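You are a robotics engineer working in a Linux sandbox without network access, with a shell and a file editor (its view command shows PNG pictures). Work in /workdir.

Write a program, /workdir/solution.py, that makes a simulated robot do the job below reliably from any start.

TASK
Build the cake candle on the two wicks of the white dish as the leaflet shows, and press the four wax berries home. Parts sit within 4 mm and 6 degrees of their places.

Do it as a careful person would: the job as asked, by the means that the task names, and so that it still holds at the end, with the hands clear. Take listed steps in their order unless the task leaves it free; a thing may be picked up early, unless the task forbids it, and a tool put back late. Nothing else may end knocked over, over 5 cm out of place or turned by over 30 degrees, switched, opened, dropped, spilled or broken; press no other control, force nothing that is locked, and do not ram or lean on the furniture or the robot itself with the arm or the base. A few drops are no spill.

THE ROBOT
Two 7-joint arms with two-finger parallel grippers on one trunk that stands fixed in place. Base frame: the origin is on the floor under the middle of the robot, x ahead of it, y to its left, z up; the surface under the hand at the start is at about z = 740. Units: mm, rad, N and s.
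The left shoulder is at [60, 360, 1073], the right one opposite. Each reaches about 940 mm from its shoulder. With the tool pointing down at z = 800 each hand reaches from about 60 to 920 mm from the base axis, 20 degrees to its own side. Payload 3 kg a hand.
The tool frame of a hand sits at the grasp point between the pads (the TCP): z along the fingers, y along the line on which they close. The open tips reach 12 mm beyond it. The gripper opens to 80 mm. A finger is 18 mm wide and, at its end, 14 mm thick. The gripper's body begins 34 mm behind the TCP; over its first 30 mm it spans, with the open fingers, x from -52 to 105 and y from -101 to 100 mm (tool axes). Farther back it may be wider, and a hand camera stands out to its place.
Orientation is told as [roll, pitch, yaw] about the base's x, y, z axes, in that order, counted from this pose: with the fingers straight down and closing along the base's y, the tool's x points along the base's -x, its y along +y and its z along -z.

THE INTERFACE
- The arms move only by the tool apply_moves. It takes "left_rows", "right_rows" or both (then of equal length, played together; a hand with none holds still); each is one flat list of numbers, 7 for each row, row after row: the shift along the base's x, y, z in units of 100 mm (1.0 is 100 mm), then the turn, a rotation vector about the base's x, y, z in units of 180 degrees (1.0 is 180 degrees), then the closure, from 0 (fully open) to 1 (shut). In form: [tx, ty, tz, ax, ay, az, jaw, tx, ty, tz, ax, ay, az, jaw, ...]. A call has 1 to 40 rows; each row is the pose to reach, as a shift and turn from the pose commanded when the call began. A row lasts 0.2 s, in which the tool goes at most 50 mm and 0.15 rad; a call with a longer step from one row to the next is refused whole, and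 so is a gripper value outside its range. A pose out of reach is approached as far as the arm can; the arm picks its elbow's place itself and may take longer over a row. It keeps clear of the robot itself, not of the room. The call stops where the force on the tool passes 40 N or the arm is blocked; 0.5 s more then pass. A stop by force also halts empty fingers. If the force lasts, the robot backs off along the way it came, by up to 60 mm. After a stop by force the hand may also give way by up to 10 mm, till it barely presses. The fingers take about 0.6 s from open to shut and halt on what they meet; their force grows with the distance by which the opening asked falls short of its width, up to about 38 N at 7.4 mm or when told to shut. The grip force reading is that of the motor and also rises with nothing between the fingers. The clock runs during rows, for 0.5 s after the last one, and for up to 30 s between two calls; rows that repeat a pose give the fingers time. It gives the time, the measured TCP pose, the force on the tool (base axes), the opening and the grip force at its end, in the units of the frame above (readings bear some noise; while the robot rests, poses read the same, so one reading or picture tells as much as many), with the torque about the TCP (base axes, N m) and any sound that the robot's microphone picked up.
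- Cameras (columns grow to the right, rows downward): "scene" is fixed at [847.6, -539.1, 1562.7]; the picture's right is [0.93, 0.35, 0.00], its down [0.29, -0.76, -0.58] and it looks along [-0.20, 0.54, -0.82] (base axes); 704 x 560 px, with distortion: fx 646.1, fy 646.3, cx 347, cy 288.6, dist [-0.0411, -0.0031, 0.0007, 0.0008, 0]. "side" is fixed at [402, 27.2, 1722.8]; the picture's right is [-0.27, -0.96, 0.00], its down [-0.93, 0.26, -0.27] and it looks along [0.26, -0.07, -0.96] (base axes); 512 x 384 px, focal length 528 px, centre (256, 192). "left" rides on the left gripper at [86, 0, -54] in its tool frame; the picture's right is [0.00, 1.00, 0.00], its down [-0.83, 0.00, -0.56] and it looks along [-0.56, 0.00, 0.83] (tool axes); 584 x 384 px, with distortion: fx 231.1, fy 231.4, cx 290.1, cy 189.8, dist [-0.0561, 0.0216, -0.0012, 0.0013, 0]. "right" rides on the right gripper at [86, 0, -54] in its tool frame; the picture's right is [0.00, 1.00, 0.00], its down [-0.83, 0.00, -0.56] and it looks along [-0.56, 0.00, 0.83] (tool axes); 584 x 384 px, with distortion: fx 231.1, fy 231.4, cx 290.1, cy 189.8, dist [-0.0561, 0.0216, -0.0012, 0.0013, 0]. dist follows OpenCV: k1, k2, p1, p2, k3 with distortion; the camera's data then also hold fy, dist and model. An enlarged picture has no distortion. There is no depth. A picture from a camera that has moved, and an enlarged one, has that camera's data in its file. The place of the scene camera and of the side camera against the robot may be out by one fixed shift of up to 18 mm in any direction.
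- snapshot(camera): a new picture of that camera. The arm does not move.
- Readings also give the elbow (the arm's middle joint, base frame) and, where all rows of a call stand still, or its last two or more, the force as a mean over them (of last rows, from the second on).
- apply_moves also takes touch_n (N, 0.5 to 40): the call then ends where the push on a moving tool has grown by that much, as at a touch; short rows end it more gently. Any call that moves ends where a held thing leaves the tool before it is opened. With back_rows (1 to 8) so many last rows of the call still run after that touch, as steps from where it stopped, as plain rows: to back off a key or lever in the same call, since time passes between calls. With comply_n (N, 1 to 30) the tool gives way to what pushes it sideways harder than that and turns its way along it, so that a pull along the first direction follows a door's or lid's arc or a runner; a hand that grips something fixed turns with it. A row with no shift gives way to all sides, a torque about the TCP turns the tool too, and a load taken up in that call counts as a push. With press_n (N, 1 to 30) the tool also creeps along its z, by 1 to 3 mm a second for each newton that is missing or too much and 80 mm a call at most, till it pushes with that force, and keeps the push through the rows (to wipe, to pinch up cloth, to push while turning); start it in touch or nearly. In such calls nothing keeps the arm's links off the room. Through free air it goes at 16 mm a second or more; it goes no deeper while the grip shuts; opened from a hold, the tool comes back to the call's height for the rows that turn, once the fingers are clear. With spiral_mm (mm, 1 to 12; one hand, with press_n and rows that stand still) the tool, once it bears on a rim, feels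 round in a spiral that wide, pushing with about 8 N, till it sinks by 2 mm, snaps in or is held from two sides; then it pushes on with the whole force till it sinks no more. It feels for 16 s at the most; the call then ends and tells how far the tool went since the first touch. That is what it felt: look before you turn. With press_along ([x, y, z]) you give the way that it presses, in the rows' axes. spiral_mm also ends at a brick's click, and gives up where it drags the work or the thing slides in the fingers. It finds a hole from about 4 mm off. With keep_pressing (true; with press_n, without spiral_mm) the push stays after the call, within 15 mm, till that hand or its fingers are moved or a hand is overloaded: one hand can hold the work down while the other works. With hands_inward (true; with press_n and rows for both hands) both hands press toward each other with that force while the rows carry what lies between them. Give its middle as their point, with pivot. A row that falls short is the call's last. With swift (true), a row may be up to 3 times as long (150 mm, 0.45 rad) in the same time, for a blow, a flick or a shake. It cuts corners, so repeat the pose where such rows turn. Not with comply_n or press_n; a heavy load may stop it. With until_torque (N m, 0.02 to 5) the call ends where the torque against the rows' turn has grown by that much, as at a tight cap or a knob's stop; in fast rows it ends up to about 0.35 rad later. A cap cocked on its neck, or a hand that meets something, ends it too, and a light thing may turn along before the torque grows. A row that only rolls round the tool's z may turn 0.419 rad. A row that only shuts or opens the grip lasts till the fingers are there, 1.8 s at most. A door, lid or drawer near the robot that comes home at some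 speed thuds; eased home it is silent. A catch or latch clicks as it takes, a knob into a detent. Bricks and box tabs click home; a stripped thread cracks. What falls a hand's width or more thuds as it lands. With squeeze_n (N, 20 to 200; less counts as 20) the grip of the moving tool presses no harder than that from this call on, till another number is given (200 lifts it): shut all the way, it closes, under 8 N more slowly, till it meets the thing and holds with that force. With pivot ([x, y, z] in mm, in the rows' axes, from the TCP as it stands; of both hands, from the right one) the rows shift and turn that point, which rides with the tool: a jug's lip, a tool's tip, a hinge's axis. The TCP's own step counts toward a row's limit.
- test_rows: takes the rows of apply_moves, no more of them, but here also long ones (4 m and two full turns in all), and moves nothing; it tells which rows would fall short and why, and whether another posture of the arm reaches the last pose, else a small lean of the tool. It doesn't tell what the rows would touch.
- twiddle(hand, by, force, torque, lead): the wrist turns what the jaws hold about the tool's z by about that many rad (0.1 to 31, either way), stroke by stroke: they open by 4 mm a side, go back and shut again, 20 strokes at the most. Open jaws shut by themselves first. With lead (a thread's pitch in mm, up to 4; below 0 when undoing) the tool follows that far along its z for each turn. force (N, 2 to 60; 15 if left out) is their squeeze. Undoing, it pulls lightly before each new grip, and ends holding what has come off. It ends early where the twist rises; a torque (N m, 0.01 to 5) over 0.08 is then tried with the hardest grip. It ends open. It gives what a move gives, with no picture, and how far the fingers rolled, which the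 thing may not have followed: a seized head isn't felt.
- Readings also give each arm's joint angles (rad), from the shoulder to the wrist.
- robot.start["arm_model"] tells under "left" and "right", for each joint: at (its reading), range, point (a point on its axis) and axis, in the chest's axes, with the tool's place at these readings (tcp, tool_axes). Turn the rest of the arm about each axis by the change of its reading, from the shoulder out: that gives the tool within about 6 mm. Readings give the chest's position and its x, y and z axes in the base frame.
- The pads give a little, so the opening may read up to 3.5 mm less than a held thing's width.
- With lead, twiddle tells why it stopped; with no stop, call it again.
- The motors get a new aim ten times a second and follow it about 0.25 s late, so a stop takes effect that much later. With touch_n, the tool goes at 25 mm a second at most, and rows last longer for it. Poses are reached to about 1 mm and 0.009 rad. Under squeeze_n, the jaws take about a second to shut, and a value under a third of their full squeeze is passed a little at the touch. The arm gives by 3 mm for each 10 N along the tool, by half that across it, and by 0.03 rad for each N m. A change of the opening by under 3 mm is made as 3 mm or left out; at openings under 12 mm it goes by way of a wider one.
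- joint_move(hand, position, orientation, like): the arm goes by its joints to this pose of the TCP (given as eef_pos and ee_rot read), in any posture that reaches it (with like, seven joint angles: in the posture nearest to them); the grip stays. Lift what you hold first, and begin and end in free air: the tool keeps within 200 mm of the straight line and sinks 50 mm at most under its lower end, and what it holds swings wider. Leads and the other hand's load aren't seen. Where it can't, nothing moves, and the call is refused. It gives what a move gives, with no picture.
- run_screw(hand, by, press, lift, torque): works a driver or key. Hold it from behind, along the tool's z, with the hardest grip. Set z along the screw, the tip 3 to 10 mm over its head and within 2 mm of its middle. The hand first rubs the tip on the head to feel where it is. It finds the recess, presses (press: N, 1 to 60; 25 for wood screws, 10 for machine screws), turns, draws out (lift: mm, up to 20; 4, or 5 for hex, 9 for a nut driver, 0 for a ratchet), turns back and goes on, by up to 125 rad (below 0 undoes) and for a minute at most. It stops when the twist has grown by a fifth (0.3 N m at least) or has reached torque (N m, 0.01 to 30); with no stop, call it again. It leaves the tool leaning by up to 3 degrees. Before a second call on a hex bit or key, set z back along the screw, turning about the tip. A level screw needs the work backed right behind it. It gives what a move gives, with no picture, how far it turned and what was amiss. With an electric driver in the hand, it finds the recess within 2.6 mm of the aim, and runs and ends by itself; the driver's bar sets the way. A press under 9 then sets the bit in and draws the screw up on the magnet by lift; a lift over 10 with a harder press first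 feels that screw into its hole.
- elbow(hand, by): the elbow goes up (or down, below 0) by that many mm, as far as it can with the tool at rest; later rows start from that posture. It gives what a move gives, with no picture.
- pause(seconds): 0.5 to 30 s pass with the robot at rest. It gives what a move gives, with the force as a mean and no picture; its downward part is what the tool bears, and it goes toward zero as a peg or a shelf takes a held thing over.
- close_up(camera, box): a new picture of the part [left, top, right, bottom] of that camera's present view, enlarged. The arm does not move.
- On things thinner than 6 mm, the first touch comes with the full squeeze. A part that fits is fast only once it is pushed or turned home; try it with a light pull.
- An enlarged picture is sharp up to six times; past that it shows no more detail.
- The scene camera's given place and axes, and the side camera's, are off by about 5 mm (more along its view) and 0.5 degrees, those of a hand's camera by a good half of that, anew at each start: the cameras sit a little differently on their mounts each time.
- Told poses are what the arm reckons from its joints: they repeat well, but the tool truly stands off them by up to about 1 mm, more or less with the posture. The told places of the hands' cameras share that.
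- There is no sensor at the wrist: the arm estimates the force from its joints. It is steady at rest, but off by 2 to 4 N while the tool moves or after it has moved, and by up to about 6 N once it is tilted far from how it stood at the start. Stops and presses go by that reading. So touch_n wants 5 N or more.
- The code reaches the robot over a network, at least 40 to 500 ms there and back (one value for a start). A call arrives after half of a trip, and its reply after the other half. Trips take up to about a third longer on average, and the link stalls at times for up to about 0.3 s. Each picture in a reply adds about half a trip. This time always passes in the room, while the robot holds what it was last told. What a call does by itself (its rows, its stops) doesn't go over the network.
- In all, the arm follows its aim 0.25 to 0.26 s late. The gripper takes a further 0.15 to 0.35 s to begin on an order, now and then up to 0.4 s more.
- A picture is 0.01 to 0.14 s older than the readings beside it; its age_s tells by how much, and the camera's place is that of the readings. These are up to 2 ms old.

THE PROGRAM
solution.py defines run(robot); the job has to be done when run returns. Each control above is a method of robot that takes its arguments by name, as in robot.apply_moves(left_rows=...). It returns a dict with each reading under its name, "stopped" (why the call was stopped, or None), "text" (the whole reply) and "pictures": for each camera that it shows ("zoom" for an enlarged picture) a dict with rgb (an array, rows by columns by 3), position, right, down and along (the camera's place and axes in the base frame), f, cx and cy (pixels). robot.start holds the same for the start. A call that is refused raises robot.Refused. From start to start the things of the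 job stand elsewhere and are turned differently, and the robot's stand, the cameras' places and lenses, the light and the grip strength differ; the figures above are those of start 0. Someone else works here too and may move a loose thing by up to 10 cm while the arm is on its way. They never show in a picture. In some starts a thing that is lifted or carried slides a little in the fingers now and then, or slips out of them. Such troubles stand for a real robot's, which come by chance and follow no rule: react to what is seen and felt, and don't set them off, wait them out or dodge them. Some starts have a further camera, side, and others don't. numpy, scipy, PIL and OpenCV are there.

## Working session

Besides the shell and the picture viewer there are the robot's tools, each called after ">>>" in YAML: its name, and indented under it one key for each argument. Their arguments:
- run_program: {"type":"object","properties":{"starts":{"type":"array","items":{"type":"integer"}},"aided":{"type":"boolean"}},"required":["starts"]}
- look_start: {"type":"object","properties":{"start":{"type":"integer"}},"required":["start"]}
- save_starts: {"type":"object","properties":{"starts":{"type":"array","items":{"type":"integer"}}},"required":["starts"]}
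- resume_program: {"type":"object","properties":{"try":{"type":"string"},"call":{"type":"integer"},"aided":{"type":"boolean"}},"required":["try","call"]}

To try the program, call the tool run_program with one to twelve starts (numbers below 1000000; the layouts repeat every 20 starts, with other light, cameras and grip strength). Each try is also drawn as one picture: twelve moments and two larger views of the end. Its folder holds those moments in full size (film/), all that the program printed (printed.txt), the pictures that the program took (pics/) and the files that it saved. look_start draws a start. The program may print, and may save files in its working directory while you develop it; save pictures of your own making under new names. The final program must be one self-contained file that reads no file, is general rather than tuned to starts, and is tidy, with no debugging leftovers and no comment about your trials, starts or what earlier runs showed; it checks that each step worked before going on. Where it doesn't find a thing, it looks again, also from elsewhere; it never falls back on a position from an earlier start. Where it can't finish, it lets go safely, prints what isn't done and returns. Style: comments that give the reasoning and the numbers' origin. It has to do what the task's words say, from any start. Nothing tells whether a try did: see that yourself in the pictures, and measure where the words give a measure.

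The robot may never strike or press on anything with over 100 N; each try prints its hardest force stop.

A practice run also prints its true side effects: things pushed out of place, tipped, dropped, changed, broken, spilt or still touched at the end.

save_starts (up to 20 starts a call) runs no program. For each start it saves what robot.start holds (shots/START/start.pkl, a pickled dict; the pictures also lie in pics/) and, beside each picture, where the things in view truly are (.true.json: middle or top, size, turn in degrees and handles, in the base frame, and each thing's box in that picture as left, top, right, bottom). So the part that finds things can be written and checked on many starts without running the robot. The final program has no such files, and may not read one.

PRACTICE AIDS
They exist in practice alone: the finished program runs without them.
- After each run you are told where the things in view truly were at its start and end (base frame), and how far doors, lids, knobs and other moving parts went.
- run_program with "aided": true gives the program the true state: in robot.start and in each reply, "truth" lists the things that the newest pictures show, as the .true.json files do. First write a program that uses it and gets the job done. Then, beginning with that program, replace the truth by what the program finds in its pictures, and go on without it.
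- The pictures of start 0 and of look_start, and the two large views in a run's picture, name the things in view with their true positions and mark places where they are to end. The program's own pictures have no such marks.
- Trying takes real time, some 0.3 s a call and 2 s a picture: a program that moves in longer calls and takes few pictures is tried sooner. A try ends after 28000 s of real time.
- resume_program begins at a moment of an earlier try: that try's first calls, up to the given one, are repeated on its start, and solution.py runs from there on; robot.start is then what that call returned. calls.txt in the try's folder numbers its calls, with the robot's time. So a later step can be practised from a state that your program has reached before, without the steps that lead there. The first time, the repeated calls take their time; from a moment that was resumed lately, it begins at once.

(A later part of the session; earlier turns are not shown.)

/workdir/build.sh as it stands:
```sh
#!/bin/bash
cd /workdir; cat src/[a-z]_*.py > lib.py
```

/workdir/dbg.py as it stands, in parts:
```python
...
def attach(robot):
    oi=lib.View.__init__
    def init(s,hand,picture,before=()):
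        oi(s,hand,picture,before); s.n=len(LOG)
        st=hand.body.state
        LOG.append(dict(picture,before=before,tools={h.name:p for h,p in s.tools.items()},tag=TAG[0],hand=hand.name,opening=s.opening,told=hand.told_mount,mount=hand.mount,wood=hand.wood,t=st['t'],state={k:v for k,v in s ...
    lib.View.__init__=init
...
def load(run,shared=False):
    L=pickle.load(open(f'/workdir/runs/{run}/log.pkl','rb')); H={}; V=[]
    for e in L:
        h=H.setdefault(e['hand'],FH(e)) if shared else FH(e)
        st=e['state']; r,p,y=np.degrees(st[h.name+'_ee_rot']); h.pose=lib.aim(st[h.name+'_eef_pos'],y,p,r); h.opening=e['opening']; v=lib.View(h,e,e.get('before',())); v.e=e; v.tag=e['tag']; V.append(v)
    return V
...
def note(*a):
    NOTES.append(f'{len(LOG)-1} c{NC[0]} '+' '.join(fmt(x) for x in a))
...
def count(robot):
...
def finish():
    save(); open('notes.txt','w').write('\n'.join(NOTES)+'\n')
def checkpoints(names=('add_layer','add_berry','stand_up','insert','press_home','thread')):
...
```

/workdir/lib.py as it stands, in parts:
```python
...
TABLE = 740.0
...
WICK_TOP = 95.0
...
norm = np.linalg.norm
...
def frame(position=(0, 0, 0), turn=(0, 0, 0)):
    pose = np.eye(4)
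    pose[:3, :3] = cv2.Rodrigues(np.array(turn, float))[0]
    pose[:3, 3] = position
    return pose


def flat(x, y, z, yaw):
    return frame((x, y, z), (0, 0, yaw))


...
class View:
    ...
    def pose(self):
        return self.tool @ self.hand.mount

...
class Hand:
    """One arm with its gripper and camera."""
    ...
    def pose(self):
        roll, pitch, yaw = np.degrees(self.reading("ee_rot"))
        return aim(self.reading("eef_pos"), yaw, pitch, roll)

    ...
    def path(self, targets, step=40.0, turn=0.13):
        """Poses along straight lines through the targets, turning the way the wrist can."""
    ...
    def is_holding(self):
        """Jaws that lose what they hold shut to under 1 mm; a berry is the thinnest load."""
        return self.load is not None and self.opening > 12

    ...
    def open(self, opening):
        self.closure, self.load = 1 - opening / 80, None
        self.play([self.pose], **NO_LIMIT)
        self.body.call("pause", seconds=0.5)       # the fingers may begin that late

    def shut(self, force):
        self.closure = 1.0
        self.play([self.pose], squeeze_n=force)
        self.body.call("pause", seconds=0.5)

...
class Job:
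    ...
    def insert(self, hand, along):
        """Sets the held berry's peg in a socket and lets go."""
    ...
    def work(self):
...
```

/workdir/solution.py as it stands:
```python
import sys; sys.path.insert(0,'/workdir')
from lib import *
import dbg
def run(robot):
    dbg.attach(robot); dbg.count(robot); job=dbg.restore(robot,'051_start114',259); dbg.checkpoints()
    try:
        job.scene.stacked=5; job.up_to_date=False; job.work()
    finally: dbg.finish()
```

```bash
cd /workdir; head -60 runs/052_start114/notes.txt | cut -c1-200
```

```text
4 c273 untwist left [-0.03 -0.35 -0.11 2.50 -0.04 0.99 -0.11] None
9 c285 untwist right [-0.30 -0.36 0.15 2.50 0.06 0.99 -0.19] None
9 c285 leaflet 822.0 0.06 126.0
9 c285 slab dish 0.88 [636.0 36.0]
9 c285 slab green 0.26 [372.0 429.0]
9 c285 layer green 9 [630.7 35.6 829.1] [-0.18 -0.98 0.12] [-0.30 0.17 0.94] 0.98 False
9 c285 face green 0.89
9 c285 >> add_layer
10 c290 measure green [631.0 35.2 829.2] [0.51 0.00] 19.9 1.00
10 c290 grasp right 0.00 False [627.5 37.2 840.2] [-18.7 6.68 0.00] [9.32 73.2]
10 c295 shut 49.8 27.6
10 c311 untwist right [-0.29 -0.35 0.14 2.50 0.06 0.99 -0.19] None
20 c333 leaflet 822.0 0.06 126.0
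20 c333 slab dish 1.00 [636.0 36.0]
20 c333 slab green 1.43 [465.0 0.00]
20 c333 layer green 1 [465.1 0.56 739.7] [0.00 1.00 0.00] [0.00 -0.00 1.00] 1.00 True
20 c333 face green 0.00
20 c333 >> add_layer
21 c338 measure green [465.6 0.82 740.2] [0.67 0.00] 0.00 1.00
21 c338 grasp left 0.00 False [465.6 0.82 754.7] [0.00 0.00 0.00] [30.0 2.67]
21 c343 shut 49.8 27.2
21 c344 >> thread left
22 c348 held [0.10 -0.34 0.21] [-0.05 0.19 -0.07] 1.00
22 c348 dish [635.1 35.9 740.0] [0.54 0.00] 1.00
22 c352 thread 0 0.18 [-0.80 -0.40 1.20] [0 0] 0
23 c356 face green 0.96
23 c356 >> add_berry -13.0 blackberry
25 c368 measure blackberry [739.5 -87.7 750.4] [0.35 3.13] 86.6 0.82
27 c377 measure blackberry [739.7 -87.6 750.2] [0.25 0.02] 87.8 0.83
27 c377 grasp right 0.05 True [737.6 -86.5 754.8] [0.00 -2.16 0.00] [4.75 2.50]
27 c384 shut 17.8 17.4
27 c385 >> stand_up right
29 c398 sight left [580.4 81.4 900.1] [0.02 -0.09 1.00] 0.70
29 c398 peg [1.66 -0.04 -8.01]
29 c404 under -0.55 [-1.00 -0.40 -0.90] 12.8
29 c406 slot 7.50 0.00
31 c415 sight right [579.4 82.0 899.9] [-0.02 -0.07 1.00] 0.88
31 c415 rests [-17.5 -0.95 1.48]
31 c419 taken 17.8 18.0
31 c422 >> insert right -13.0
34 c434 inspect [0.16 0.07 5.38] [0.02 -0.05 5.79] [0.00 -0.01 -1.00] [-0.00 0.05 22.6] 0.83
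34 c438 untwist left [-0.02 -0.35 -0.11 2.50 -0.04 1.00 -0.10] None
35 c442 icing [-0.46 -0.98 0.32] 1.00
36 c443 hole [-0.04 -0.57 0.00] 28.0
36 c451 insert 0.23 [1.00 -0.90 -0.90] 18.0 [0 0] [0.26 0.01 1.22]
36 c453 >> press_home -13.0 blackberry
37 c457 icing [-0.57 0.20 0.17] 1.00
38 c458 stands [0.62 0.61 1.01] 0.73
38 c462 touch 4.02 [636.0 22.2 854.7] [1.80 -0.10 -1.20]
38 c463 press 8 [636.7 22.7 854.5] [0.10 -2.00 7.50]
38 c464 press 10 [637.0 22.9 854.4] [-1.20 -2.50 9.80]
38 c465 SOUND [heard: snap]
38 c465 press 12 [636.9 23.0 853.4] [-1.30 -1.70 11.3]
38 c467 >> add_berry 13.0 blackberry
38 c468 CANNOT right hand would fall short: row 3, 4, 5, 6, 7 (row 3: the arm is stretched; short by 26.0 mm and 0.367 rad; another posture of the arm reaches the last pose)
38 c469 CANNOT right hand would fall short: row 3, 4, 5, 6, 7 (row 3: the arm is stretched; short by 8.0 mm and 0.122 rad; another posture of the arm reaches the last pose)
38 c470 CANNOT right hand would fall short: row 3, 4, 5, 6, 7 (row 3: the arm is stretched; short by 27.0 mm and 0.384 rad; another posture of the arm reaches the last pose)
38 c471 CANNOT right hand would fall short: row 3, 4, 5, 6, 7 (row 3: the arm is stretched; short by 26.0 mm and 0.384 rad; another posture of the arm reaches the last pose)
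38 c472 CANNOT right hand would fall short: row 3, 4, 5, 6, 7 (row 3: the arm is stretched; short by 10.0 mm and 0.122 rad; another posture of the arm reaches the last pose)
38 c473 CANNOT right hand would fall short: row 3, 4, 5, 6, 7 (row 3: the arm is stretched; short by 26.0 mm and 0.384 rad; another posture of the arm reaches the last pose)
```

View /workdir/runs/052_start114/film.png

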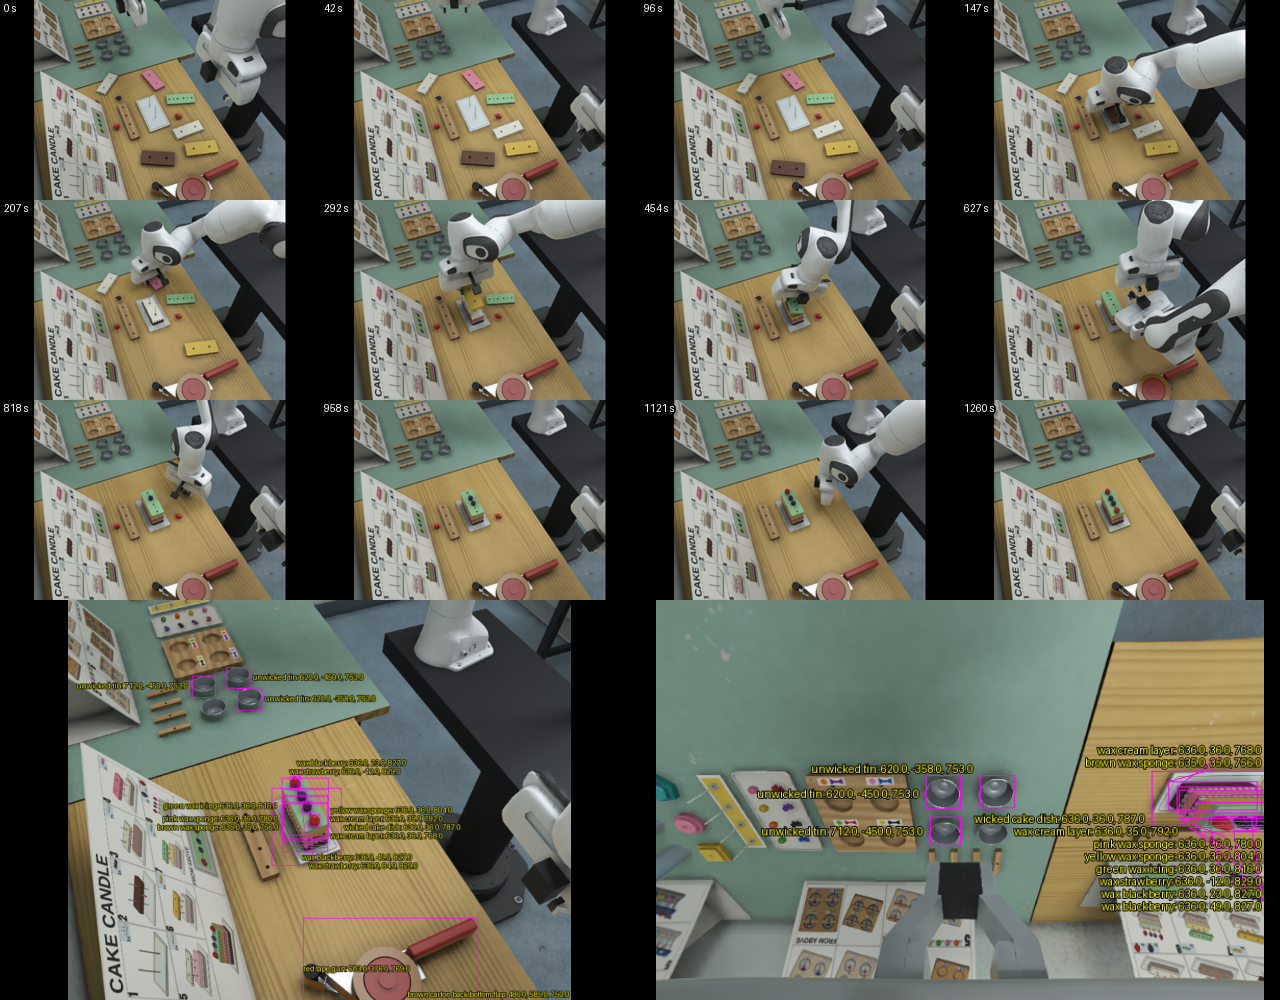

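```bash
cd /workdir; sed -n 60,110p runs/052_start114/notes.txt | cut -c1-200; cat tmp/t_plan.py
```

```text
38 c473 CANNOT right hand would fall short: row 3, 4, 5, 6, 7 (row 3: the arm is stretched; short by 26.0 mm and 0.384 rad; another posture of the arm reaches the last pose)
38 c474 CANNOT right hand would fall short: row 3, 4, 5, 6 (row 3: the arm is stretched; short by 7.0 mm and 0.105 rad; another posture of the arm reaches the last pose)
38 c475 CANNOT right hand would fall short: row 3, 4, 5, 6, 7 (row 3: the arm is stretched; short by 9.0 mm and 0.122 rad; another posture of the arm reaches the last pose)
38 c476 CANNOT right hand would fall short: row 3, 4, 5, 6, 7 (row 3: the arm is stretched; short by 9.0 mm and 0.122 rad; another posture of the arm reaches the last pose)
38 c477 CANNOT right hand would fall short: row 3, 4, 5, 6 (row 3: the arm is stretched; short by 11.0 mm and 0.14 rad; another posture of the arm reaches the last pose)
38 c478 CANNOT right hand would fall short: row 3, 4, 5, 6 (row 3: the arm is stretched; short by 10.0 mm and 0.122 rad; another posture of the arm reaches the last pose)
38 c479 CANNOT right hand would fall short: row 3, 4, 5, 6 (row 3: the arm is stretched; short by 8.0 mm and 0.122 rad; another posture of the arm reaches the last pose)
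38 c479 TROUBLE there is no room to take the blackberry
48 c506 leaflet 822.0 0.06 126.0
48 c506 slab dish 0.91 [636.0 36.0]
48 c506 >> add_berry 13.0 blackberry
50 c515 measure blackberry [834.5 -100.0 751.0] [2.02 0.15] 90.4 0.95
52 c524 measure blackberry [834.7 -100.1 751.7] [0.77 0.06] 86.7 0.96
52 c524 grasp right 8.67 False [831.9 -106.9 757.3] [0.00 52.0 0.00] [5.87 2.78]
52 c528 shut 20.2 19.4
52 c544 untwist right [-0.29 -0.35 0.14 2.50 0.06 0.99 -0.19] None
54 c553 measure blackberry [464.8 -3.26 749.2] [5.88 0.95] 87.5 0.81
56 c562 measure blackberry [464.6 -3.71 749.4] [0.50 0.07] 87.8 0.83
56 c562 grasp left 0.02 True [465.3 -5.91 754.0] [-0.00 -2.21 0.00] [30.0 1.62]
56 c566 shut 17.5 18.5
56 c567 >> stand_up left
58 c579 sight right [560.2 -0.79 899.9] [0.02 -0.03 1.00] 0.77
58 c579 peg [0.61 -0.12 -7.85]
58 c581 under -0.74 [3.40 -1.30 -3.30] 12.2
58 c583 slot 8.50 0.10
60 c592 sight left [560.5 0.13 900.5] [-0.00 0.05 1.00] 0.89
60 c592 rests [-17.9 -0.67 2.02]
60 c600 taken 17.5 19.2
60 c603 >> insert left 13.0
63 c615 inspect [-0.32 -0.40 6.56] [-0.88 0.08 7.37] [0.02 0.02 -1.00] [-1.18 -0.20 24.2] 0.79
64 c622 icing [0.76 -1.05 0.46] 0.99
65 c623 hole [-0.09 -0.45 0.00] 27.2
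65 c632 insert 0.42 [0.30 0.30 -0.70] 17.8 [0 0] [-0.07 0.02 1.42]
65 c634 >> press_home 13.0 blackberry
66 c638 icing [0.42 -0.60 0.30] 1.00
67 c639 stands [0.63 -0.10 1.02] 0.79
67 c643 touch 3.89 [636.6 48.5 854.6] [-0.80 -1.40 -1.90]
67 c644 press 8 [637.3 48.2 854.5] [-2.50 0.90 8.40]
67 c645 press 10 [637.4 48.0 854.4] [-2.60 0.60 10.0]
67 c646 SOUND [heard: snap]
67 c646 press 12 [637.2 47.9 853.3] [-4.40 2.40 12.1]
67 c648 >> add_berry -48.0 strawberry
69 c661 measure strawberry [546.5 95.7 752.2] [1.78 0.03] 110.3 0.98
69 c661 grasp right 0.55 True [542.4 98.4 758.4] [-0.00 20.3 0.00] [12.7 4.02]
69 c668 shut 18.5 18.4
69 c669 >> stand_up right
71 c682 sight left [560.6 43.9 899.9] [0.00 0.02 1.00] 0.87
71 c682 peg [3.78 0.88 -7.54]
71 c685 under -0.19 [0.00 0.30 -2.40] 12.0
71 c687 slot 8.00 0.10
73 c696 sight right [560.1 42.0 900.1] [-0.01 0.01 1.00] 0.97
import sys,glob,pickle,time; sys.path.insert(0,'/workdir')
from lib import *; import dbg, lib
np.set_printoptions(precision=2,suppress=True,linewidth=200)
class Done(Exception): pass
for a in sys.argv[1:]:
    run,call=a.split(':'); job=pickle.load(open(f'runs/{run}/state_{call}.pkl','rb')); sc=job.scene
    job.park=lambda h:None
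    for h in job.hands: h.can=lambda *a:True
    L=job.lying(ORDER[sc.stacked]); t=time.time()
    try:
        G=job.layer_grasps(L); g=G[job.choose(L,G)]; l=inv(L.pose)@g.pose; print(a,'grasp',g.cost,g.hand.name,l[:3,3],l[:3,2],sc.room(g.pose,g.opening,sc.obstacles(L)),time.time()-t)
    except NoRoom: print(a,'no room',time.time()-t)
    def travel(h,p,o): print('   slide',h.name,(inv(L.pose)@raised(p,-HOVER))[:3,2:].T.ravel(),time.time()-t); raise Done
    job.travel=travel; t=time.time()
    print('   ways',[(w[-1][:2,3]-w[0][:2,3],round(np.degrees(gap(w[0],w[-1])[1]))) for w in islice(job.slides(L),3)])
    try: job.slide(L)
    except Done: pass
    except Trouble as e: print('   ',e,time.time()-t)
```

```bash
cd /workdir; cat tmp/dsum.sh tmp/sum.sh; cat > tmp/dropb.py <<'EOF'
import sys; sys.path.insert(0,'/workdir')
from lib import *
import dbg, lib
def run(robot):
    dbg.attach(robot); dbg.count(robot); dbg.checkpoints(('add_layer','add_berry')); job=Job(robot)
    rng=np.random.default_rng(int(robot.start['pictures']['left']['rgb'].sum())); done=set(); sc=job.scene
    left={}; om=Hand.move
    def move(hand,*t,**k):
        om(hand,*t,**k)
        if hand.load is None or not hand.is_holding(): return
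        if hand.load.is_berry:
            key=len(sc.pressed)
            left.setdefault(key,int(rng.integers(1,16))); left[key]-=1
            go=left[key]==0
        else:
            key=('L',sc.stacked); left.setdefault(key,int(rng.random()<0.4))
            p=(hand.pose@hand.load.pose)[:3,3]
            go=left[key]==1 and norm((p-sc.dish.place)[:2])<15 and p[2]>TABLE+WICK_TOP+8
            if go:
                left[key]=0; om(hand,frame((*rng.normal(0,6,2),0))@hand.pose@flat(0,0,0,rng.normal(0,.15)))
        if go:
            dbg.note('DROP',hand.load.kind,(hand.pose@hand.load.pose)[:3,3]); load=hand.load; hand.open(hand.opening+10); hand.load=load; hand.shut(20)
    Hand.move=move
    try: job.work()
    finally: dbg.finish()
EOF
./build.sh; cp tmp/dropb.py solution.py
```

```text
#!/bin/bash
for d in runs/$1*; do echo "== ${d#*start}"; grep -E 'DROP|layer .*False|TROUBLE|slid|STOP' $d/notes.txt | grep -v 'test drop' | cut -c1-${2:-120}; done
#!/bin/bash
for d in runs/$1*; do echo -n "${d#*start} "; grep -E ' (thread|insert) [-0-9]|>> (thread|insert)' $d/notes.txt | awk '{ if ($3==">>") printf(" %s", ($4=="thread")?substr($5,1,1):toupper(substr($5,1,1))); else if ($3=="thread") printf("%s", ($5>8)?"x":"o"); else printf("%s", ($4>3)?"x":"o") } END {print ""}'; grep -E 'STOP|TROUBLE' $d/notes.txt | cut -c1-${2:-170}; done
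```

>>> run_program:
  starts: [115,116,117,118]

```text
start 115: the program ran to its end; ended at 4517 s after 2717 calls; force stops 0; side effects: none; picture: runs/053_start115/film.png
truly, at the start (base frame, mm): wicked cake dish middle [560.0, -33.0, 787.0], turned 121.0 degrees; brown wax sponge middle [608.0, 121.0, 747.0], turned 2.0 degrees; wax cream layer middle [464.0, -174.0, 745.0], turned 1.0 degrees; pink wax sponge middle [462.0, -261.0, 747.0], turned 0.0 degrees; wax cream layer middle [411.0, 0.0, 745.0], turned -74.0 degrees; yellow wax sponge middle [450.0, 130.0, 747.0], turned 16.0 degrees; green wax icing middle [593.0, -234.0, 746.0], turned -83.0 degrees; wax strawberry middle [422.0, -117.0, 750.0], turned -50.0 degrees; wax blackberry middle [696.0, -254.0, 749.0], turned -14.0 degrees; wax blackberry middle [675.0, -195.0, 749.0], turned 72.0 degrees; wax strawberry middle [720.0, 146.0, 750.0], turned 40.0 degrees; unwicked tin middle [570.0, -458.0, 753.0], turned -90.0 degrees; red tape gun middle [553.0, 276.0, 769.0], turned 0.0 degrees; unwicked tin middle [662.0, -458.0, 753.0], turned -90.0 degrees; unwicked tin middle [570.0, -550.0, 753.0], turned -90.0 degrees; unwicked tin middle [662.0, -550.0, 753.0], turned -90.0 degrees
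truly, at the end (base frame, mm): wicked cake dish middle [567.0, -30.0, 787.0], turned 123.0 degrees; brown wax sponge middle [567.0, -30.0, 756.0], turned -57.0 degrees; wax cream layer middle [568.0, -31.0, 792.0], turned -58.0 degrees; pink wax sponge middle [567.0, -30.0, 780.0], turned -58.0 degrees; wax cream layer middle [568.0, -30.0, 768.0], turned -58.0 degrees; yellow wax sponge middle [568.0, -31.0, 804.0], turned -58.0 degrees; green wax icing middle [568.0, -31.0, 816.0], turned -58.0 degrees; wax strawberry middle [593.0, -71.0, 829.0], turned 76.0 degrees; wax blackberry middle [561.0, -19.0, 827.0], turned 6.0 degrees; wax blackberry middle [575.0, -41.0, 827.0], turned -48.0 degrees; wax strawberry middle [542.0, 10.0, 829.0], turned 107.0 degrees; brown carton back wall middle [520.0, 485.0, 750.0], turned to 178.0 degrees (shut 90.0, open 0.0); brown carton back bottom flap middle [436.0, 485.0, 750.0], turned to 0.0 degrees (shut 90.0, open 0.0); brown carton right wall middle [520.0, 455.0, 744.0], turned to 2.0 degrees (shut 90.0, open 0.0); unwicked tin middle [570.0, -458.0, 753.0], turned -90.0 degrees; red tape gun middle [553.0, 276.0, 769.0], turned 0.0 degrees
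truly, parts that move: brown carton back wall turns from 90 (shut) to 0 (open) degrees: 178 at the start, 178 to 178 on the way, 178 at the end; brown carton back bottom flap turns from 90 (shut) to 0 (open) degrees: 0 at the start, 0 to 0 on the way, 0 at the end; brown carton right wall turns from 90 (shut) to 0 (open) degrees: 2 at the start, 2 to 2 on the way, 2 at the end; brown carton right top flap turns from 90 (shut) to 0 (open) degrees: -0 at the start, -0 to -0 on the way, -0 at the end; brown carton back top flap turns from 90 (shut) to 0 (open) degrees: 0 at the start, 0 to 0 on the way, 0 at the end; brown carton right bottom flap turns from 90 (shut) to 0 (open) degrees: -0 at the start, -0 to -0 on the way, -0 at the end
Starting afresh: the brown slipped out of the left hand.
Starting afresh: the left hand fell short by 0 mm and 0.00 rad (stopped in row 3 (left hand): the held thing left the tool; the commanded pose is now the measured one).
Starting afresh: the left hand fell short by 0 mm and 0.00 rad (stopped in row 3 (left hand): the held thing left the tool; the commanded pose is now the measured one).
Starting afresh: the brown does not go over the wicks.
Starting afresh: the yellow is not where it was.
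Starting afresh: the yellow slipped out of the right hand.
Starting afresh: the green slipped out of the right hand.
Starting afresh: the blackberry does not snap home.
Starting afresh: the blackberry does not snap home.
Starting afresh: the blackberry does not snap home.
Starting afresh: the blackberry does not snap home.
Starting afresh: the blackberry does not snap home.
Starting afresh: the blackberry does not snap home.
Starting afresh: the blackberry does not snap home.
Starting afresh: the blackberry does not snap home.
Starting afresh: the blackberry slipped out of the right hand.
Starting afresh: the blackberry does not snap home.
Starting afresh: the blackberry does not snap home.
Starting afresh: the blackberry does not snap home.
Starting afresh: the blackberry does not snap home.
Starting afresh: the blackberry does not snap home.
Starting afresh: the blackberry does not snap home.
Starting afresh: the blackberry does not snap home.
Starting afresh: the strawberry does not snap home.
Starting afresh: the strawberry does not snap home.
Starting afresh: the strawberry does not snap home.
Starting afresh: the strawberry does not snap home.
Starting afresh: the strawberry does not snap home.
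Starting afresh: the strawberry does not snap home.
Starting afresh: the strawberry does not snap home.
Starting afresh: the strawberry does not snap home.
Starting afresh: the strawberry does not snap home.
Starting afresh: the strawberry does not snap home.
Starting afresh: the strawberry does not snap home.
Starting afresh: the strawberry does not snap home.
Starting afresh: the strawberry does not snap home.
Starting afresh: the strawberry does not snap home.
Starting afresh: the strawberry does not snap home.
Starting afresh: the strawberry does not snap home.
Not done: a blackberry, a blackberry, a strawberry, a strawberry.

start 116: the program ran to its end; ended at 4298 s after 2794 calls; force stops 0; side effects: none; picture: runs/053_start116/film.png
truly, at the start (base frame, mm): wicked cake dish middle [459.0, 60.0, 787.0], turned 175.0 degrees; brown wax sponge middle [611.0, 215.0, 747.0], turned -168.0 degrees; wax cream layer middle [501.0, -65.0, 745.0], turned -16.0 degrees; pink wax sponge middle [434.0, -171.0, 747.0], turned 177.0 degrees; wax cream layer middle [431.0, 157.0, 745.0], turned -4.0 degrees; yellow wax sponge middle [440.0, 261.0, 747.0], turned 4.0 degrees; green wax icing middle [638.0, -155.0, 746.0], turned 172.0 degrees; wax strawberry middle [584.0, 91.0, 750.0], turned 47.0 degrees; wax blackberry middle [766.0, -39.0, 749.0], turned -86.0 degrees; wax blackberry middle [534.0, -99.0, 759.0], turned 102.0 degrees; wax strawberry middle [627.0, -72.0, 750.0], turned 84.0 degrees; unwicked tin middle [570.0, -358.0, 753.0], turned -90.0 degrees; red tape gun middle [554.0, 375.0, 769.0], turned 0.0 degrees; unwicked tin middle [662.0, -358.0, 753.0], turned -90.0 degrees; berry block middle [690.0, 35.0, 748.0],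 turned -90.0 degrees; unwicked tin middle [570.0, -450.0, 753.0], turned -90.0 degrees
truly, at the end (base frame, mm): wicked cake dish middle [463.0, 57.0, 787.0], turned 175.0 degrees; brown wax sponge middle [463.0, 57.0, 756.0], turned 175.0 degrees; wax cream layer middle [464.0, 57.0, 792.0], turned -5.0 degrees; pink wax sponge middle [463.0, 57.0, 780.0], turned 175.0 degrees; wax cream layer middle [463.0, 57.0, 768.0], turned 175.0 degrees; yellow wax sponge middle [464.0, 57.0, 804.0], turned 176.0 degrees; green wax icing middle [464.0, 57.0, 816.0], turned 175.0 degrees; wax strawberry middle [512.0, 53.0, 829.0], turned -19.0 degrees; wax blackberry middle [451.0, 58.0, 827.0], turned 10.0 degrees; wax blackberry middle [477.0, 56.0, 827.0], turned -109.0 degrees; wax strawberry middle [416.0, 61.0, 829.0], turned -34.0 degrees; red tape gun middle [554.0, 375.0, 769.0], turned 0.0 degrees; unwicked tin middle [570.0, -450.0, 753.0], turned -90.0 degrees; unwicked tin middle [570.0, -358.0, 753.0], turned -90.0 degrees; brown carton back wall middle [520.0, 585.0, 750.0], turned to 178.0 degrees (shut 90.0, open 0.0); brown carton back bottom flap middle [436.0, 585.0, 750.0], turned to 0.0 degrees (shut 90.0, open 0.0)
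truly, parts that move: brown carton right wall turns from 90 (shut) to 0 (open) degrees: 2 at the start, 2 to 2 on the way, 2 at the end; brown carton right bottom flap turns from 90 (shut) to 0 (open) degrees: -0 at the start, -0 to -0 on the way, -0 at the end; brown carton right top flap turns from 90 (shut) to 0 (open) degrees: -0 at the start, -0 to -0 on the way, -0 at the end; brown carton back wall turns from 90 (shut) to 0 (open) degrees: 178 at the start, 178 to 178 on the way, 178 at the end; brown carton back bottom flap turns from 90 (shut) to 0 (open) degrees: 0 at the start, 0 to 0 on the way, 0 at the end; brown carton back top flap turns from 90 (shut) to 0 (open) degrees: 0 at the start, 0 to 0 on the way, 0 at the end
Starting afresh: the brown slipped out of the left hand.
Starting afresh: the cream slipped out of the right hand.
Starting afresh: the cream slipped out of the right hand.
Starting afresh: the cream does not sit in the hand as it did.
Starting afresh: the green slipped out of the right hand.
Starting afresh: the blackberry slipped out of the left hand.
Starting afresh: the blackberry does not snap home.
Starting afresh: the blackberry does not snap home.
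Starting afresh: the blackberry does not snap home.
Starting afresh: the blackberry does not snap home.
Starting afresh: the blackberry does not snap home.
Starting afresh: the blackberry does not snap home.
Starting afresh: the blackberry does not snap home.
Starting afresh: the blackberry does not snap home.
Starting afresh: the blackberry does not snap home.
Starting afresh: the blackberry does not snap home.
Starting afresh: the blackberry does not snap home.
Starting afresh: the blackberry does not snap home.
Starting afresh: the blackberry does not snap home.
Starting afresh: the blackberry does not snap home.
Starting afresh: the blackberry does not snap home.
Starting afresh: the cake is not where it was.
Starting afresh: the strawberry does not snap home.
Starting afresh: the strawberry does not snap home.
Starting afresh: the strawberry does not snap home.
Starting afresh: the strawberry does not snap home.
Starting afresh: the strawberry does not snap home.
Starting afresh: the strawberry does not snap home.
Starting afresh: the strawberry does not snap home.
Starting afresh: the strawberry does not snap home.
Starting afresh: the strawberry does not snap home.
Starting afresh: the strawberry does not snap home.
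Starting afresh: the strawberry does not snap home.
Starting afresh: the strawberry does not snap home.
Starting afresh: the strawberry does not snap home.
Starting afresh: the strawberry does not snap home.
Starting afresh: the strawberry does not snap home.
Not done: a blackberry, a blackberry, a strawberry, a strawberry.

start 117: the program ran to its end; ended at 955 s after 502 calls; force stops 0; side effects: none; picture: runs/053_start117/film.png
truly, at the start (base frame, mm): wicked cake dish middle [599.0, 92.0, 787.0], turned -96.0 degrees; brown wax sponge middle [720.0, 278.0, 747.0], turned 62.0 degrees; wax cream layer middle [459.0, -43.0, 745.0], turned 1.0 degrees; pink wax sponge middle [433.0, -156.0, 747.0], turned 66.0 degrees; wax cream layer middle [436.0, 158.0, 745.0], turned 92.0 degrees; yellow wax sponge middle [483.0, 294.0, 747.0], turned 146.0 degrees; green wax icing middle [737.0, -110.0, 746.0], turned 154.0 degrees; wax strawberry middle [606.0, -55.0, 750.0], turned -162.0 degrees; wax blackberry middle [587.0, 261.0, 749.0], turned -147.0 degrees; wax blackberry middle [772.0, 15.0, 749.0], turned 75.0 degrees; wax strawberry middle [499.0, 82.0, 750.0], turned -140.0 degrees; red tape gun middle [553.0, 426.0, 769.0], turned 0.0 degrees; unwicked tin middle [570.0, -308.0, 753.0], turned -90.0 degrees; unwicked tin middle [662.0, -308.0, 753.0], turned -90.0 degrees; berry block middle [690.0, 85.0, 748.0], turned -90.0 degrees; wick bar middle [767.0, -288.0, 745.0], turned 0.0 degrees
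truly, at the end (base frame, mm): wicked cake dish middle [598.0, 92.0, 787.0], turned -95.0 degrees; brown wax sponge middle [598.0, 92.0, 756.0], turned -95.0 degrees; wax cream layer middle [599.0, 93.0, 792.0], turned -96.0 degrees; pink wax sponge middle [599.0, 93.0, 780.0], turned 85.0 degrees; wax cream layer middle [599.0, 93.0, 768.0], turned 85.0 degrees; yellow wax sponge middle [598.0, 94.0, 804.0], turned -95.0 degrees; green wax icing middle [544.0, 114.0, 752.0], turned 83.0 degrees; wax strawberry middle [606.0, -55.0, 750.0], turned -162.0 degrees; wax blackberry middle [587.0, 261.0, 749.0], turned -147.0 degrees; wax blackberry middle [772.0, 15.0, 749.0], turned 75.0 degrees; wax strawberry middle [464.0, 73.0, 750.0], turned -92.0 degrees; red tape gun middle [553.0, 426.0, 769.0], turned 0.0 degrees; unwicked tin middle [570.0, -400.0, 753.0], turned -90.0 degrees; unwicked tin middle [570.0, -308.0, 753.0], turned -90.0 degrees; unwicked tin middle [662.0, -400.0, 753.0], turned -90.0 degrees; brown carton right bottom flap middle [440.0, 605.0, 744.0], turned to -0.0 degrees (shut 90.0, open 0.0)
truly, parts that move: brown carton right wall turns from 90 (shut) to 0 (open) degrees: 2 at the start, 2 to 2 on the way, 2 at the end; brown carton back wall turns from 90 (shut) to 0 (open) degrees: 178 at the start, 178 to 178 on the way, 178 at the end; brown carton back top flap turns from 90 (shut) to 0 (open) degrees: 0 at the start, 0 to 0 on the way, 0 at the end; brown carton right bottom flap turns from 90 (shut) to 0 (open) degrees: -0 at the start, -0 to -0 on the way, -0 at the end
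Starting afresh: the cream slipped out of the left hand.
Starting afresh: the yellow slipped out of the left hand.
Starting afresh: the green slipped out of the right hand.
Starting afresh: the dish does not show.
Starting afresh: the dish does not show.
Starting afresh: the dish does not show.
Starting afresh: the dish does not show.
Starting afresh: the dish does not show.
Starting afresh: the dish does not show.
Starting afresh: the dish does not show.
Not done: the green layer, a blackberry, a blackberry, a strawberry, a strawberry.

start 118: the program ran to its end; ended at 3437 s after 2153 calls; force stops 0; side effects: cc berry2 on the floor; picture: runs/053_start118/film.png
truly, at the start (base frame, mm): wicked cake dish middle [589.0, 58.0, 787.0], turned -92.0 degrees; brown wax sponge middle [693.0, 204.0, 747.0], turned 80.0 degrees; wax cream layer middle [466.0, -95.0, 745.0], turned -7.0 degrees; pink wax sponge middle [461.0, -207.0, 747.0], turned -104.0 degrees; wax cream layer middle [498.0, 203.0, 745.0], turned -5.0 degrees; yellow wax sponge middle [423.0, 82.0, 747.0], turned 106.0 degrees; green wax icing middle [694.0, -161.0, 746.0], turned -57.0 degrees; wax strawberry middle [395.0, -80.0, 750.0], turned -176.0 degrees; wax blackberry middle [583.0, -78.0, 749.0], turned 159.0 degrees; wax blackberry middle [492.0, 115.0, 749.0], turned 106.0 degrees; wax strawberry middle [768.0, -21.0, 750.0], turned 20.0 degrees; unwicked tin middle [570.0, -358.0, 753.0], turned -90.0 degrees; unwicked tin middle [662.0, -358.0, 753.0], turned -90.0 degrees; red tape gun middle [553.0, 376.0, 769.0], turned 0.0 degrees; berry block middle [690.0, 35.0, 748.0], turned -90.0 degrees; unwicked tin middle [570.0, -450.0, 753.0], turned -90.0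 degrees
truly, at the end (base frame, mm): wicked cake dish middle [596.0, 54.0, 787.0], turned -92.0 degrees; brown wax sponge middle [596.0, 53.0, 756.0], turned 88.0 degrees; wax cream layer middle [596.0, 53.0, 792.0], turned 88.0 degrees; pink wax sponge middle [595.0, 53.0, 780.0], turned -93.0 degrees; wax cream layer middle [596.0, 53.0, 768.0], turned -92.0 degrees; yellow wax sponge middle [596.0, 53.0, 804.0], turned 87.0 degrees; green wax icing middle [596.0, 53.0, 816.0], turned -93.0 degrees; wax strawberry middle [599.0, 101.0, 829.0], turned 6.0 degrees; wax blackberry middle [595.0, 40.0, 827.0], turned 101.0 degrees; wax blackberry middle [230.0, 164.0, 11.0], turned 133.0 degrees; wax strawberry middle [593.0, 5.0, 829.0], turned -139.0 degrees; red tape gun middle [553.0, 376.0, 769.0], turned 0.0 degrees; unwicked tin middle [570.0, -450.0, 753.0], turned -90.0 degrees; unwicked tin middle [570.0, -358.0, 753.0], turned -90.0 degrees; brown carton back wall middle [520.0, 585.0, 750.0], turned to 178.0 degrees (shut 90.0, open 0.0); brown carton back bottom flap middle [436.0, 585.0, 750.0], turned to 0.0 degrees (shut 90.0, open 0.0)
truly, parts that move: brown carton right bottom flap turns from 90 (shut) to 0 (open) degrees: -0 at the start, -0 to -0 on the way, -0 at the end; brown carton right wall turns from 90 (shut) to 0 (open) degrees: 2 at the start, 2 to 2 on the way, 2 at the end; brown carton back wall turns from 90 (shut) to 0 (open) degrees: 178 at the start, 178 to 178 on the way, 178 at the end; brown carton right top flap turns from 90 (shut) to 0 (open) degrees: -0 at the start, -0 to -0 on the way, -0 at the end; brown carton back bottom flap turns from 90 (shut) to 0 (open) degrees: 0 at the start, 0 to 0 on the way, 0 at the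 end; brown carton back top flap turns from 90 (shut) to 0 (open) degrees: 0 at the start, 0 to 0 on the way, 0 at the end
Starting afresh: the right hand fell short by 1 mm and 0.00 rad (stopped in row 3 (right hand): the held thing left the tool; the commanded pose is now the measured one).
Starting afresh: the strawberry slipped out of the left hand.
Starting afresh: the cream slipped out of the left hand.
Starting afresh: the yellow slipped out of the right hand.
Starting afresh: the green slipped out of the right hand.
Starting afresh: the blackberry does not snap home.
Starting afresh: the blackberry does not snap home.
Starting afresh: the blackberry does not snap home.
Starting afresh: the blackberry does not snap home.
Starting afresh: the blackberry does not snap home.
Starting afresh: the blackberry does not snap home.
Starting afresh: the blackberry does not snap home.
Starting afresh: the blackberry does not snap home.
Starting afresh: no blackberry shows.
Starting afresh: no blackberry shows.
Starting afresh: no blackberry shows.
Starting afresh: no blackberry shows.
Starting afresh: no blackberry shows.
Starting afresh: no blackberry shows.
Starting afresh: no blackberry shows.
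Starting afresh: no blackberry shows.
Starting afresh: the strawberry does not snap home.
Starting afresh: the strawberry does not snap home.
Starting afresh: the strawberry does not snap home.
Starting afresh: the strawberry does not snap home.
Starting afresh: the strawberry does not snap home.
Starting afresh: the strawberry does not snap home.
Starting afresh: the strawberry does not snap home.
Starting afresh: the strawberry does not snap home.
Starting afresh: the strawberry does not snap home.
Starting afresh: the strawberry does not snap home.
Starting afresh: the strawberry does not snap home.
Starting afresh: the strawberry does not snap home.
Starting afresh: the strawberry does not snap home.
Starting afresh: the strawberry does not snap home.
Starting afresh: the strawberry does not snap home.
Starting afresh: the strawberry does not snap home.
Not done: a blackberry, a blackberry, a strawberry, a strawberry.
```

```bash
cd /workdir; grep -n -E 'SOUND|DROP' runs/053_start115/notes.txt | head -30 | cut -c1-160; grep -A22 -m1 '>> add_berry' runs/053_start116/notes.txt | cut -c1-160;  grep -B3 -A16 -m1 ' stands' runs/053_start115/notes.txt | cut -c1-160
```

```text
28:12 c40 DROP brown [566.0 -30.3 849.2]
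225:106 c494 DROP yellow [547.6 -27.1 849.6]
278:142 c677 DROP green [566.7 -24.2 849.7]
472:275 c1268 DROP blackberry [693.9 -252.7 874.5]
473:275 c1269 SOUND [heard: thud]
142 c731 >> add_berry -13.0 blackberry
144 c740 measure blackberry [629.1 165.9 750.1] [0.84 0.04] 87.0 0.90
144 c740 grasp left 0.00 True [631.3 165.9 754.7] [-0.00 -3.00 0.00] [30.0 2.23]
144 c747 shut 17.3 19.6
144 c752 DROP blackberry [579.9 0.80 900.1]
144 c753 SOUND [heard: thud]
144 c760 TROUBLE the blackberry slipped out of the left hand
154 c794 leaflet 807.0 -0.01 66.0
154 c794 slab dish 1.26 [456.0 60.0]
154 c794 >> add_berry -13.0 blackberry
156 c803 measure blackberry [579.3 -0.15 756.3] [0.49 0.15] 174.8 0.96
156 c803 grasp left 4.00 False [579.3 -0.13 760.8] [0.00 0.00 0.00] [19.1 8.81]
156 c808 shut 17.3 17.4
158 c828 measure blackberry [558.8 -98.6 749.9] [10.4 3.09] 87.3 0.91
158 c832 untwist left [0.17 -0.36 -0.30 2.50 -0.12 0.99 -0.04] None
160 c841 measure blackberry [558.0 -99.4 749.7] [1.15 0.01] 87.8 0.86
160 c841 grasp right 0.06 True [559.2 -97.4 754.3] [-0.00 -2.18 0.00] [30.0 1.93]
160 c845 shut 17.3 19.4
162 c858 sight left [661.8 0.45 929.4] [0.04 -0.06 1.00] 0.76
162 c858 peg [1.05 -0.54 -8.12]
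162 c862 under -0.72 [0.20 1.10 -0.10] 12.2
162 c864 slot 8.80 0.00
164 c873 sight right [660.6 -0.06 929.7] [-0.01 -0.03 1.00] 0.87
177 c846 hole [-0.83 -0.28 0.00] 28.4
177 c851 insert -0.44 [1.30 -0.20 -0.20] 17.8 [0 0] [0.62 -0.08 0.56]
178 c857 icing [0.01 0.47 1.06] 1.00
179 c858 stands [0.37 -0.15 1.00] 0.75
179 c862 touch 3.43 [566.7 -41.0 854.2] [0.50 -1.70 0.90]
179 c863 press 8 [566.7 -41.0 854.1] [0.10 -2.50 6.70]
179 c864 press 10 [566.8 -41.0 854.0] [-0.30 -2.50 9.00]
179 c865 press 12 [566.9 -40.9 854.0] [-0.40 -2.10 11.3]
179 c866 press 14 [566.9 -40.9 853.9] [-1.70 -3.10 15.8]
179 c867 press 16 [567.0 -40.9 853.9] [-1.60 -3.10 15.7]
179 c868 press 18 [567.0 -40.8 853.9] [-2.40 -3.60 18.0]
179 c869 press 20 [567.1 -40.8 853.9] [-3.00 -4.20 20.3]
179 c870 press 22 [567.1 -40.7 853.8] [-3.80 -4.80 22.5]
179 c871 press 24 [567.2 -40.7 853.8] [-4.10 -5.00 22.9]
179 c872 press 26 [567.2 -40.6 854.0] [-4.60 -5.40 25.0]
179 c873 press 28 [567.3 -40.6 854.0] [-5.20 -5.90 27.3]
179 c875 TROUBLE the blackberry does not snap home
189 c903 untwist right [-0.09 -0.35 -0.04 2.50 -0.02 0.99 -0.12] None
189 c903 leaflet 783.0 -0.10 -30.0
189 c903 slab dish 1.01 [558.0 -30.0]
```

```bash
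cd /workdir; for s in 115 116 118 117; do echo == $s; grep -A22 'DROP green' runs/053_start$s/notes.txt | grep -v -E 'untwist|leaflet' | cut -c1-130 | head -16; done; cat tmp/zoom.py tmp/sheet.py
```

```text
== 115
142 c677 DROP green [566.7 -24.2 849.7]
142 c681 TROUBLE the green slipped out of the right hand
152 c711 slab dish 1.06 [558.0 -30.0]
152 c711 slab green 1.30 [639.0 18.0]
152 c711 layer green 1 [639.8 15.6 749.9] [-0.34 0.94 -0.07] [-0.20 0.00 0.98] 0.98 False
152 c711 face green 0.00
152 c711 >> add_layer
153 c716 measure green [640.6 15.7 749.9] [0.87 0.00] 11.7 0.81
153 c718 slid [649.5 34.5 749.9] [3.77 0.01]
163 c749 slab dish 1.03 [558.0 -30.0]
163 c749 slab green 1.43 [648.0 33.0]
163 c749 layer green 1 [647.4 32.6 741.1] [0.12 0.99 0.00] [0.00 -0.00 1.00] 1.00 True
163 c749 face green 0.00
163 c749 >> add_layer
164 c754 measure green [648.0 32.6 740.4] [0.76 0.00] 0.00 1.00
164 c754 grasp left 0.81 False [651.6 60.3 754.9] [0.00 0.00 0.00] [14.7 2.88]
== 116
128 c661 DROP green [461.4 57.1 849.6]
128 c665 TROUBLE the green slipped out of the right hand
138 c696 slab dish 1.33 [456.0 60.0]
138 c696 slab green 1.40 [444.0 -39.0]
138 c696 layer green 1 [444.5 -40.2 739.9] [-0.99 0.16 0.00] [0.00 -0.00 1.00] 1.00 True
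138 c696 face green 0.00
138 c696 >> add_layer
139 c700 measure green [445.2 -40.4 740.0] [0.72 0.00] 0.00 1.00
139 c702 slid [440.3 -70.0 740.0] [1.97 0.00]
139 c704 >> add_layer
140 c712 measure green [440.3 -67.9 740.2] [2.11 0.00] 0.00 1.00
140 c712 grasp left 0.42 False [454.1 -70.2 754.7] [0.00 0.00 0.00] [3.23 2.65]
140 c718 shut 49.6 25.0
141 c723 held [-0.32 0.09 -0.25] [0.03 -0.01 0.17] 1.00
141 c723 dish [456.6 60.1 740.0] [0.79 0.00] 1.00
141 c727 thread 0 0.33 [0.40 1.60 0.80] [0 0] 0
== 118
91 c430 DROP green [585.7 64.3 849.6]
91 c432 SOUND [heard: thud]
91 c434 TROUBLE the green slipped out of the right hand
101 c463 slab dish 1.05 [588.0 57.0]
101 c463 slab green 1.33 [471.0 75.0]
101 c463 layer green 1 [470.6 74.7 740.5] [-0.14 0.99 0.00] [0.04 0.00 1.00] 0.88 True
101 c463 face green 0.00
101 c463 >> add_layer
102 c468 measure green [471.3 73.6 740.1] [1.32 0.00] 0.00 0.97
102 c468 grasp right 2.00 False [465.4 115.2 757.2] [0.00 24.0 0.00] [7.25 2.61]
102 c472 shut 49.5 30.1
103 c477 held [-0.06 -0.18 -0.26] [0.01 0.27 -0.21] 0.87
103 c477 dish [588.7 57.6 740.0] [0.00 0.00] 0.00
104 c481 dish [590.3 57.7 739.9] [1.56 0.00] 0.94
104 c486 thread 0 0.31 [-1.50 -0.40 1.80] [0 0] 0
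105 c490 face green 0.94
== 117
60 c318 DROP green [595.0 98.9 849.5]
60 c322 TROUBLE the green slipped out of the right hand
70 c351 slab dish 0.62 [600.0 93.0]
70 c351 TROUBLE the dish does not show
80 c375 slab dish 0.62 [600.0 93.0]
80 c375 TROUBLE the dish does not show
90 c401 slab dish 0.60 [600.0 93.0]
90 c401 TROUBLE the dish does not show
100 c425 slab dish 0.62 [600.0 93.0]
100 c425 TROUBLE the dish does not show
110 c450 slab dish 0.63 [600.0 93.0]
110 c450 TROUBLE the dish does not show
120 c475 slab dish 0.60 [600.0 93.0]
import sys,glob,pickle; sys.path.insert(0,'/workdir'); sys.path.insert(0,'/workdir/tmp')
from lib import *; import dbg; from sheet import sheet
# zoom.py run:lastview:x,y ...  -> the 4 best survey views round that place
ims=[];tags=[]
for a in sys.argv[1:]:
    run,last,xy=a.split(':'); V=dbg.load(run); last=int(last)%len(V); V=V[last-9:last+1]; p=np.r_[eval(xy),755.]
    V=sorted([v for v in V if v.shows(p)],key=lambda v:-(1-v.covered([])*0+0).size*0-(v.covered([around(p,70)])*v.clear()).sum())[:4]
    for v in V:
        k=3.0/v.scale(p); im=cv2.resize(v.rgb,None,fx=k,fy=k,interpolation=cv2.INTER_CUBIC); c=(v.pixels(p)*k).astype(int); im=np.pad(im,((330,330),(330,330),(0,0)))
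        ims.append(im[c[1]:c[1]+660,c[0]:c[0]+660]); tags.append(run)
sheet(ims,'/workdir/tmp/s.png',4,380,380,tags)
import pickle,sys,cv2,numpy as np,glob
def sheet(ims,out,cols=2,w=584,h=385,tags=None):
    P=[]
    for k,i in enumerate(ims):
        s=min(w/i.shape[1],h/i.shape[0]); i=cv2.resize(i,None,fx=s,fy=s,interpolation=cv2.INTER_AREA if s<1 else cv2.INTER_CUBIC)
        o=np.zeros((h,w,3),np.uint8); i=i[:h,:w]; o[:i.shape[0],:i.shape[1]]=i
        if tags: cv2.putText(o,tags[k],(3,14),0,.5,(255,255,0),1)
        P.append(o)
    while len(P)%cols: P.append(P[0]*0)
    cv2.imwrite(out,np.vstack([np.hstack(P[k:k+cols]) for k in range(0,len(P),cols)])[:,:,::-1])
if __name__=='__main__':
    L=pickle.load(open(sys.argv[1]+'/log.pkl','rb')); cols=int(sys.argv[2]); w=int(sys.argv[3])
    idx=eval(sys.argv[4]) if len(sys.argv)>4 else range(len(L))
    sheet([L[i]['rgb'] for i in idx],'/workdir/tmp/s.png',cols,w,int(w*385/584),[f"{i} {L[i]['tag']}" for i in idx])
```

```bash
cd /workdir; python tmp/zoom.py 053_start115:163:647,32 053_start116:138:444,-40 053_start118:101:470,74 053_start117:70:570,100
```

```text
/workdir/tmp/zoom.py:7: RuntimeWarning: overflow encountered in scalar subtract
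  V=sorted([v for v in V if v.shows(p)],key=lambda v:-(1-v.covered([])*0+0).size*0-(v.covered([around(p,70)])*v.clear()).sum())[:4]
```

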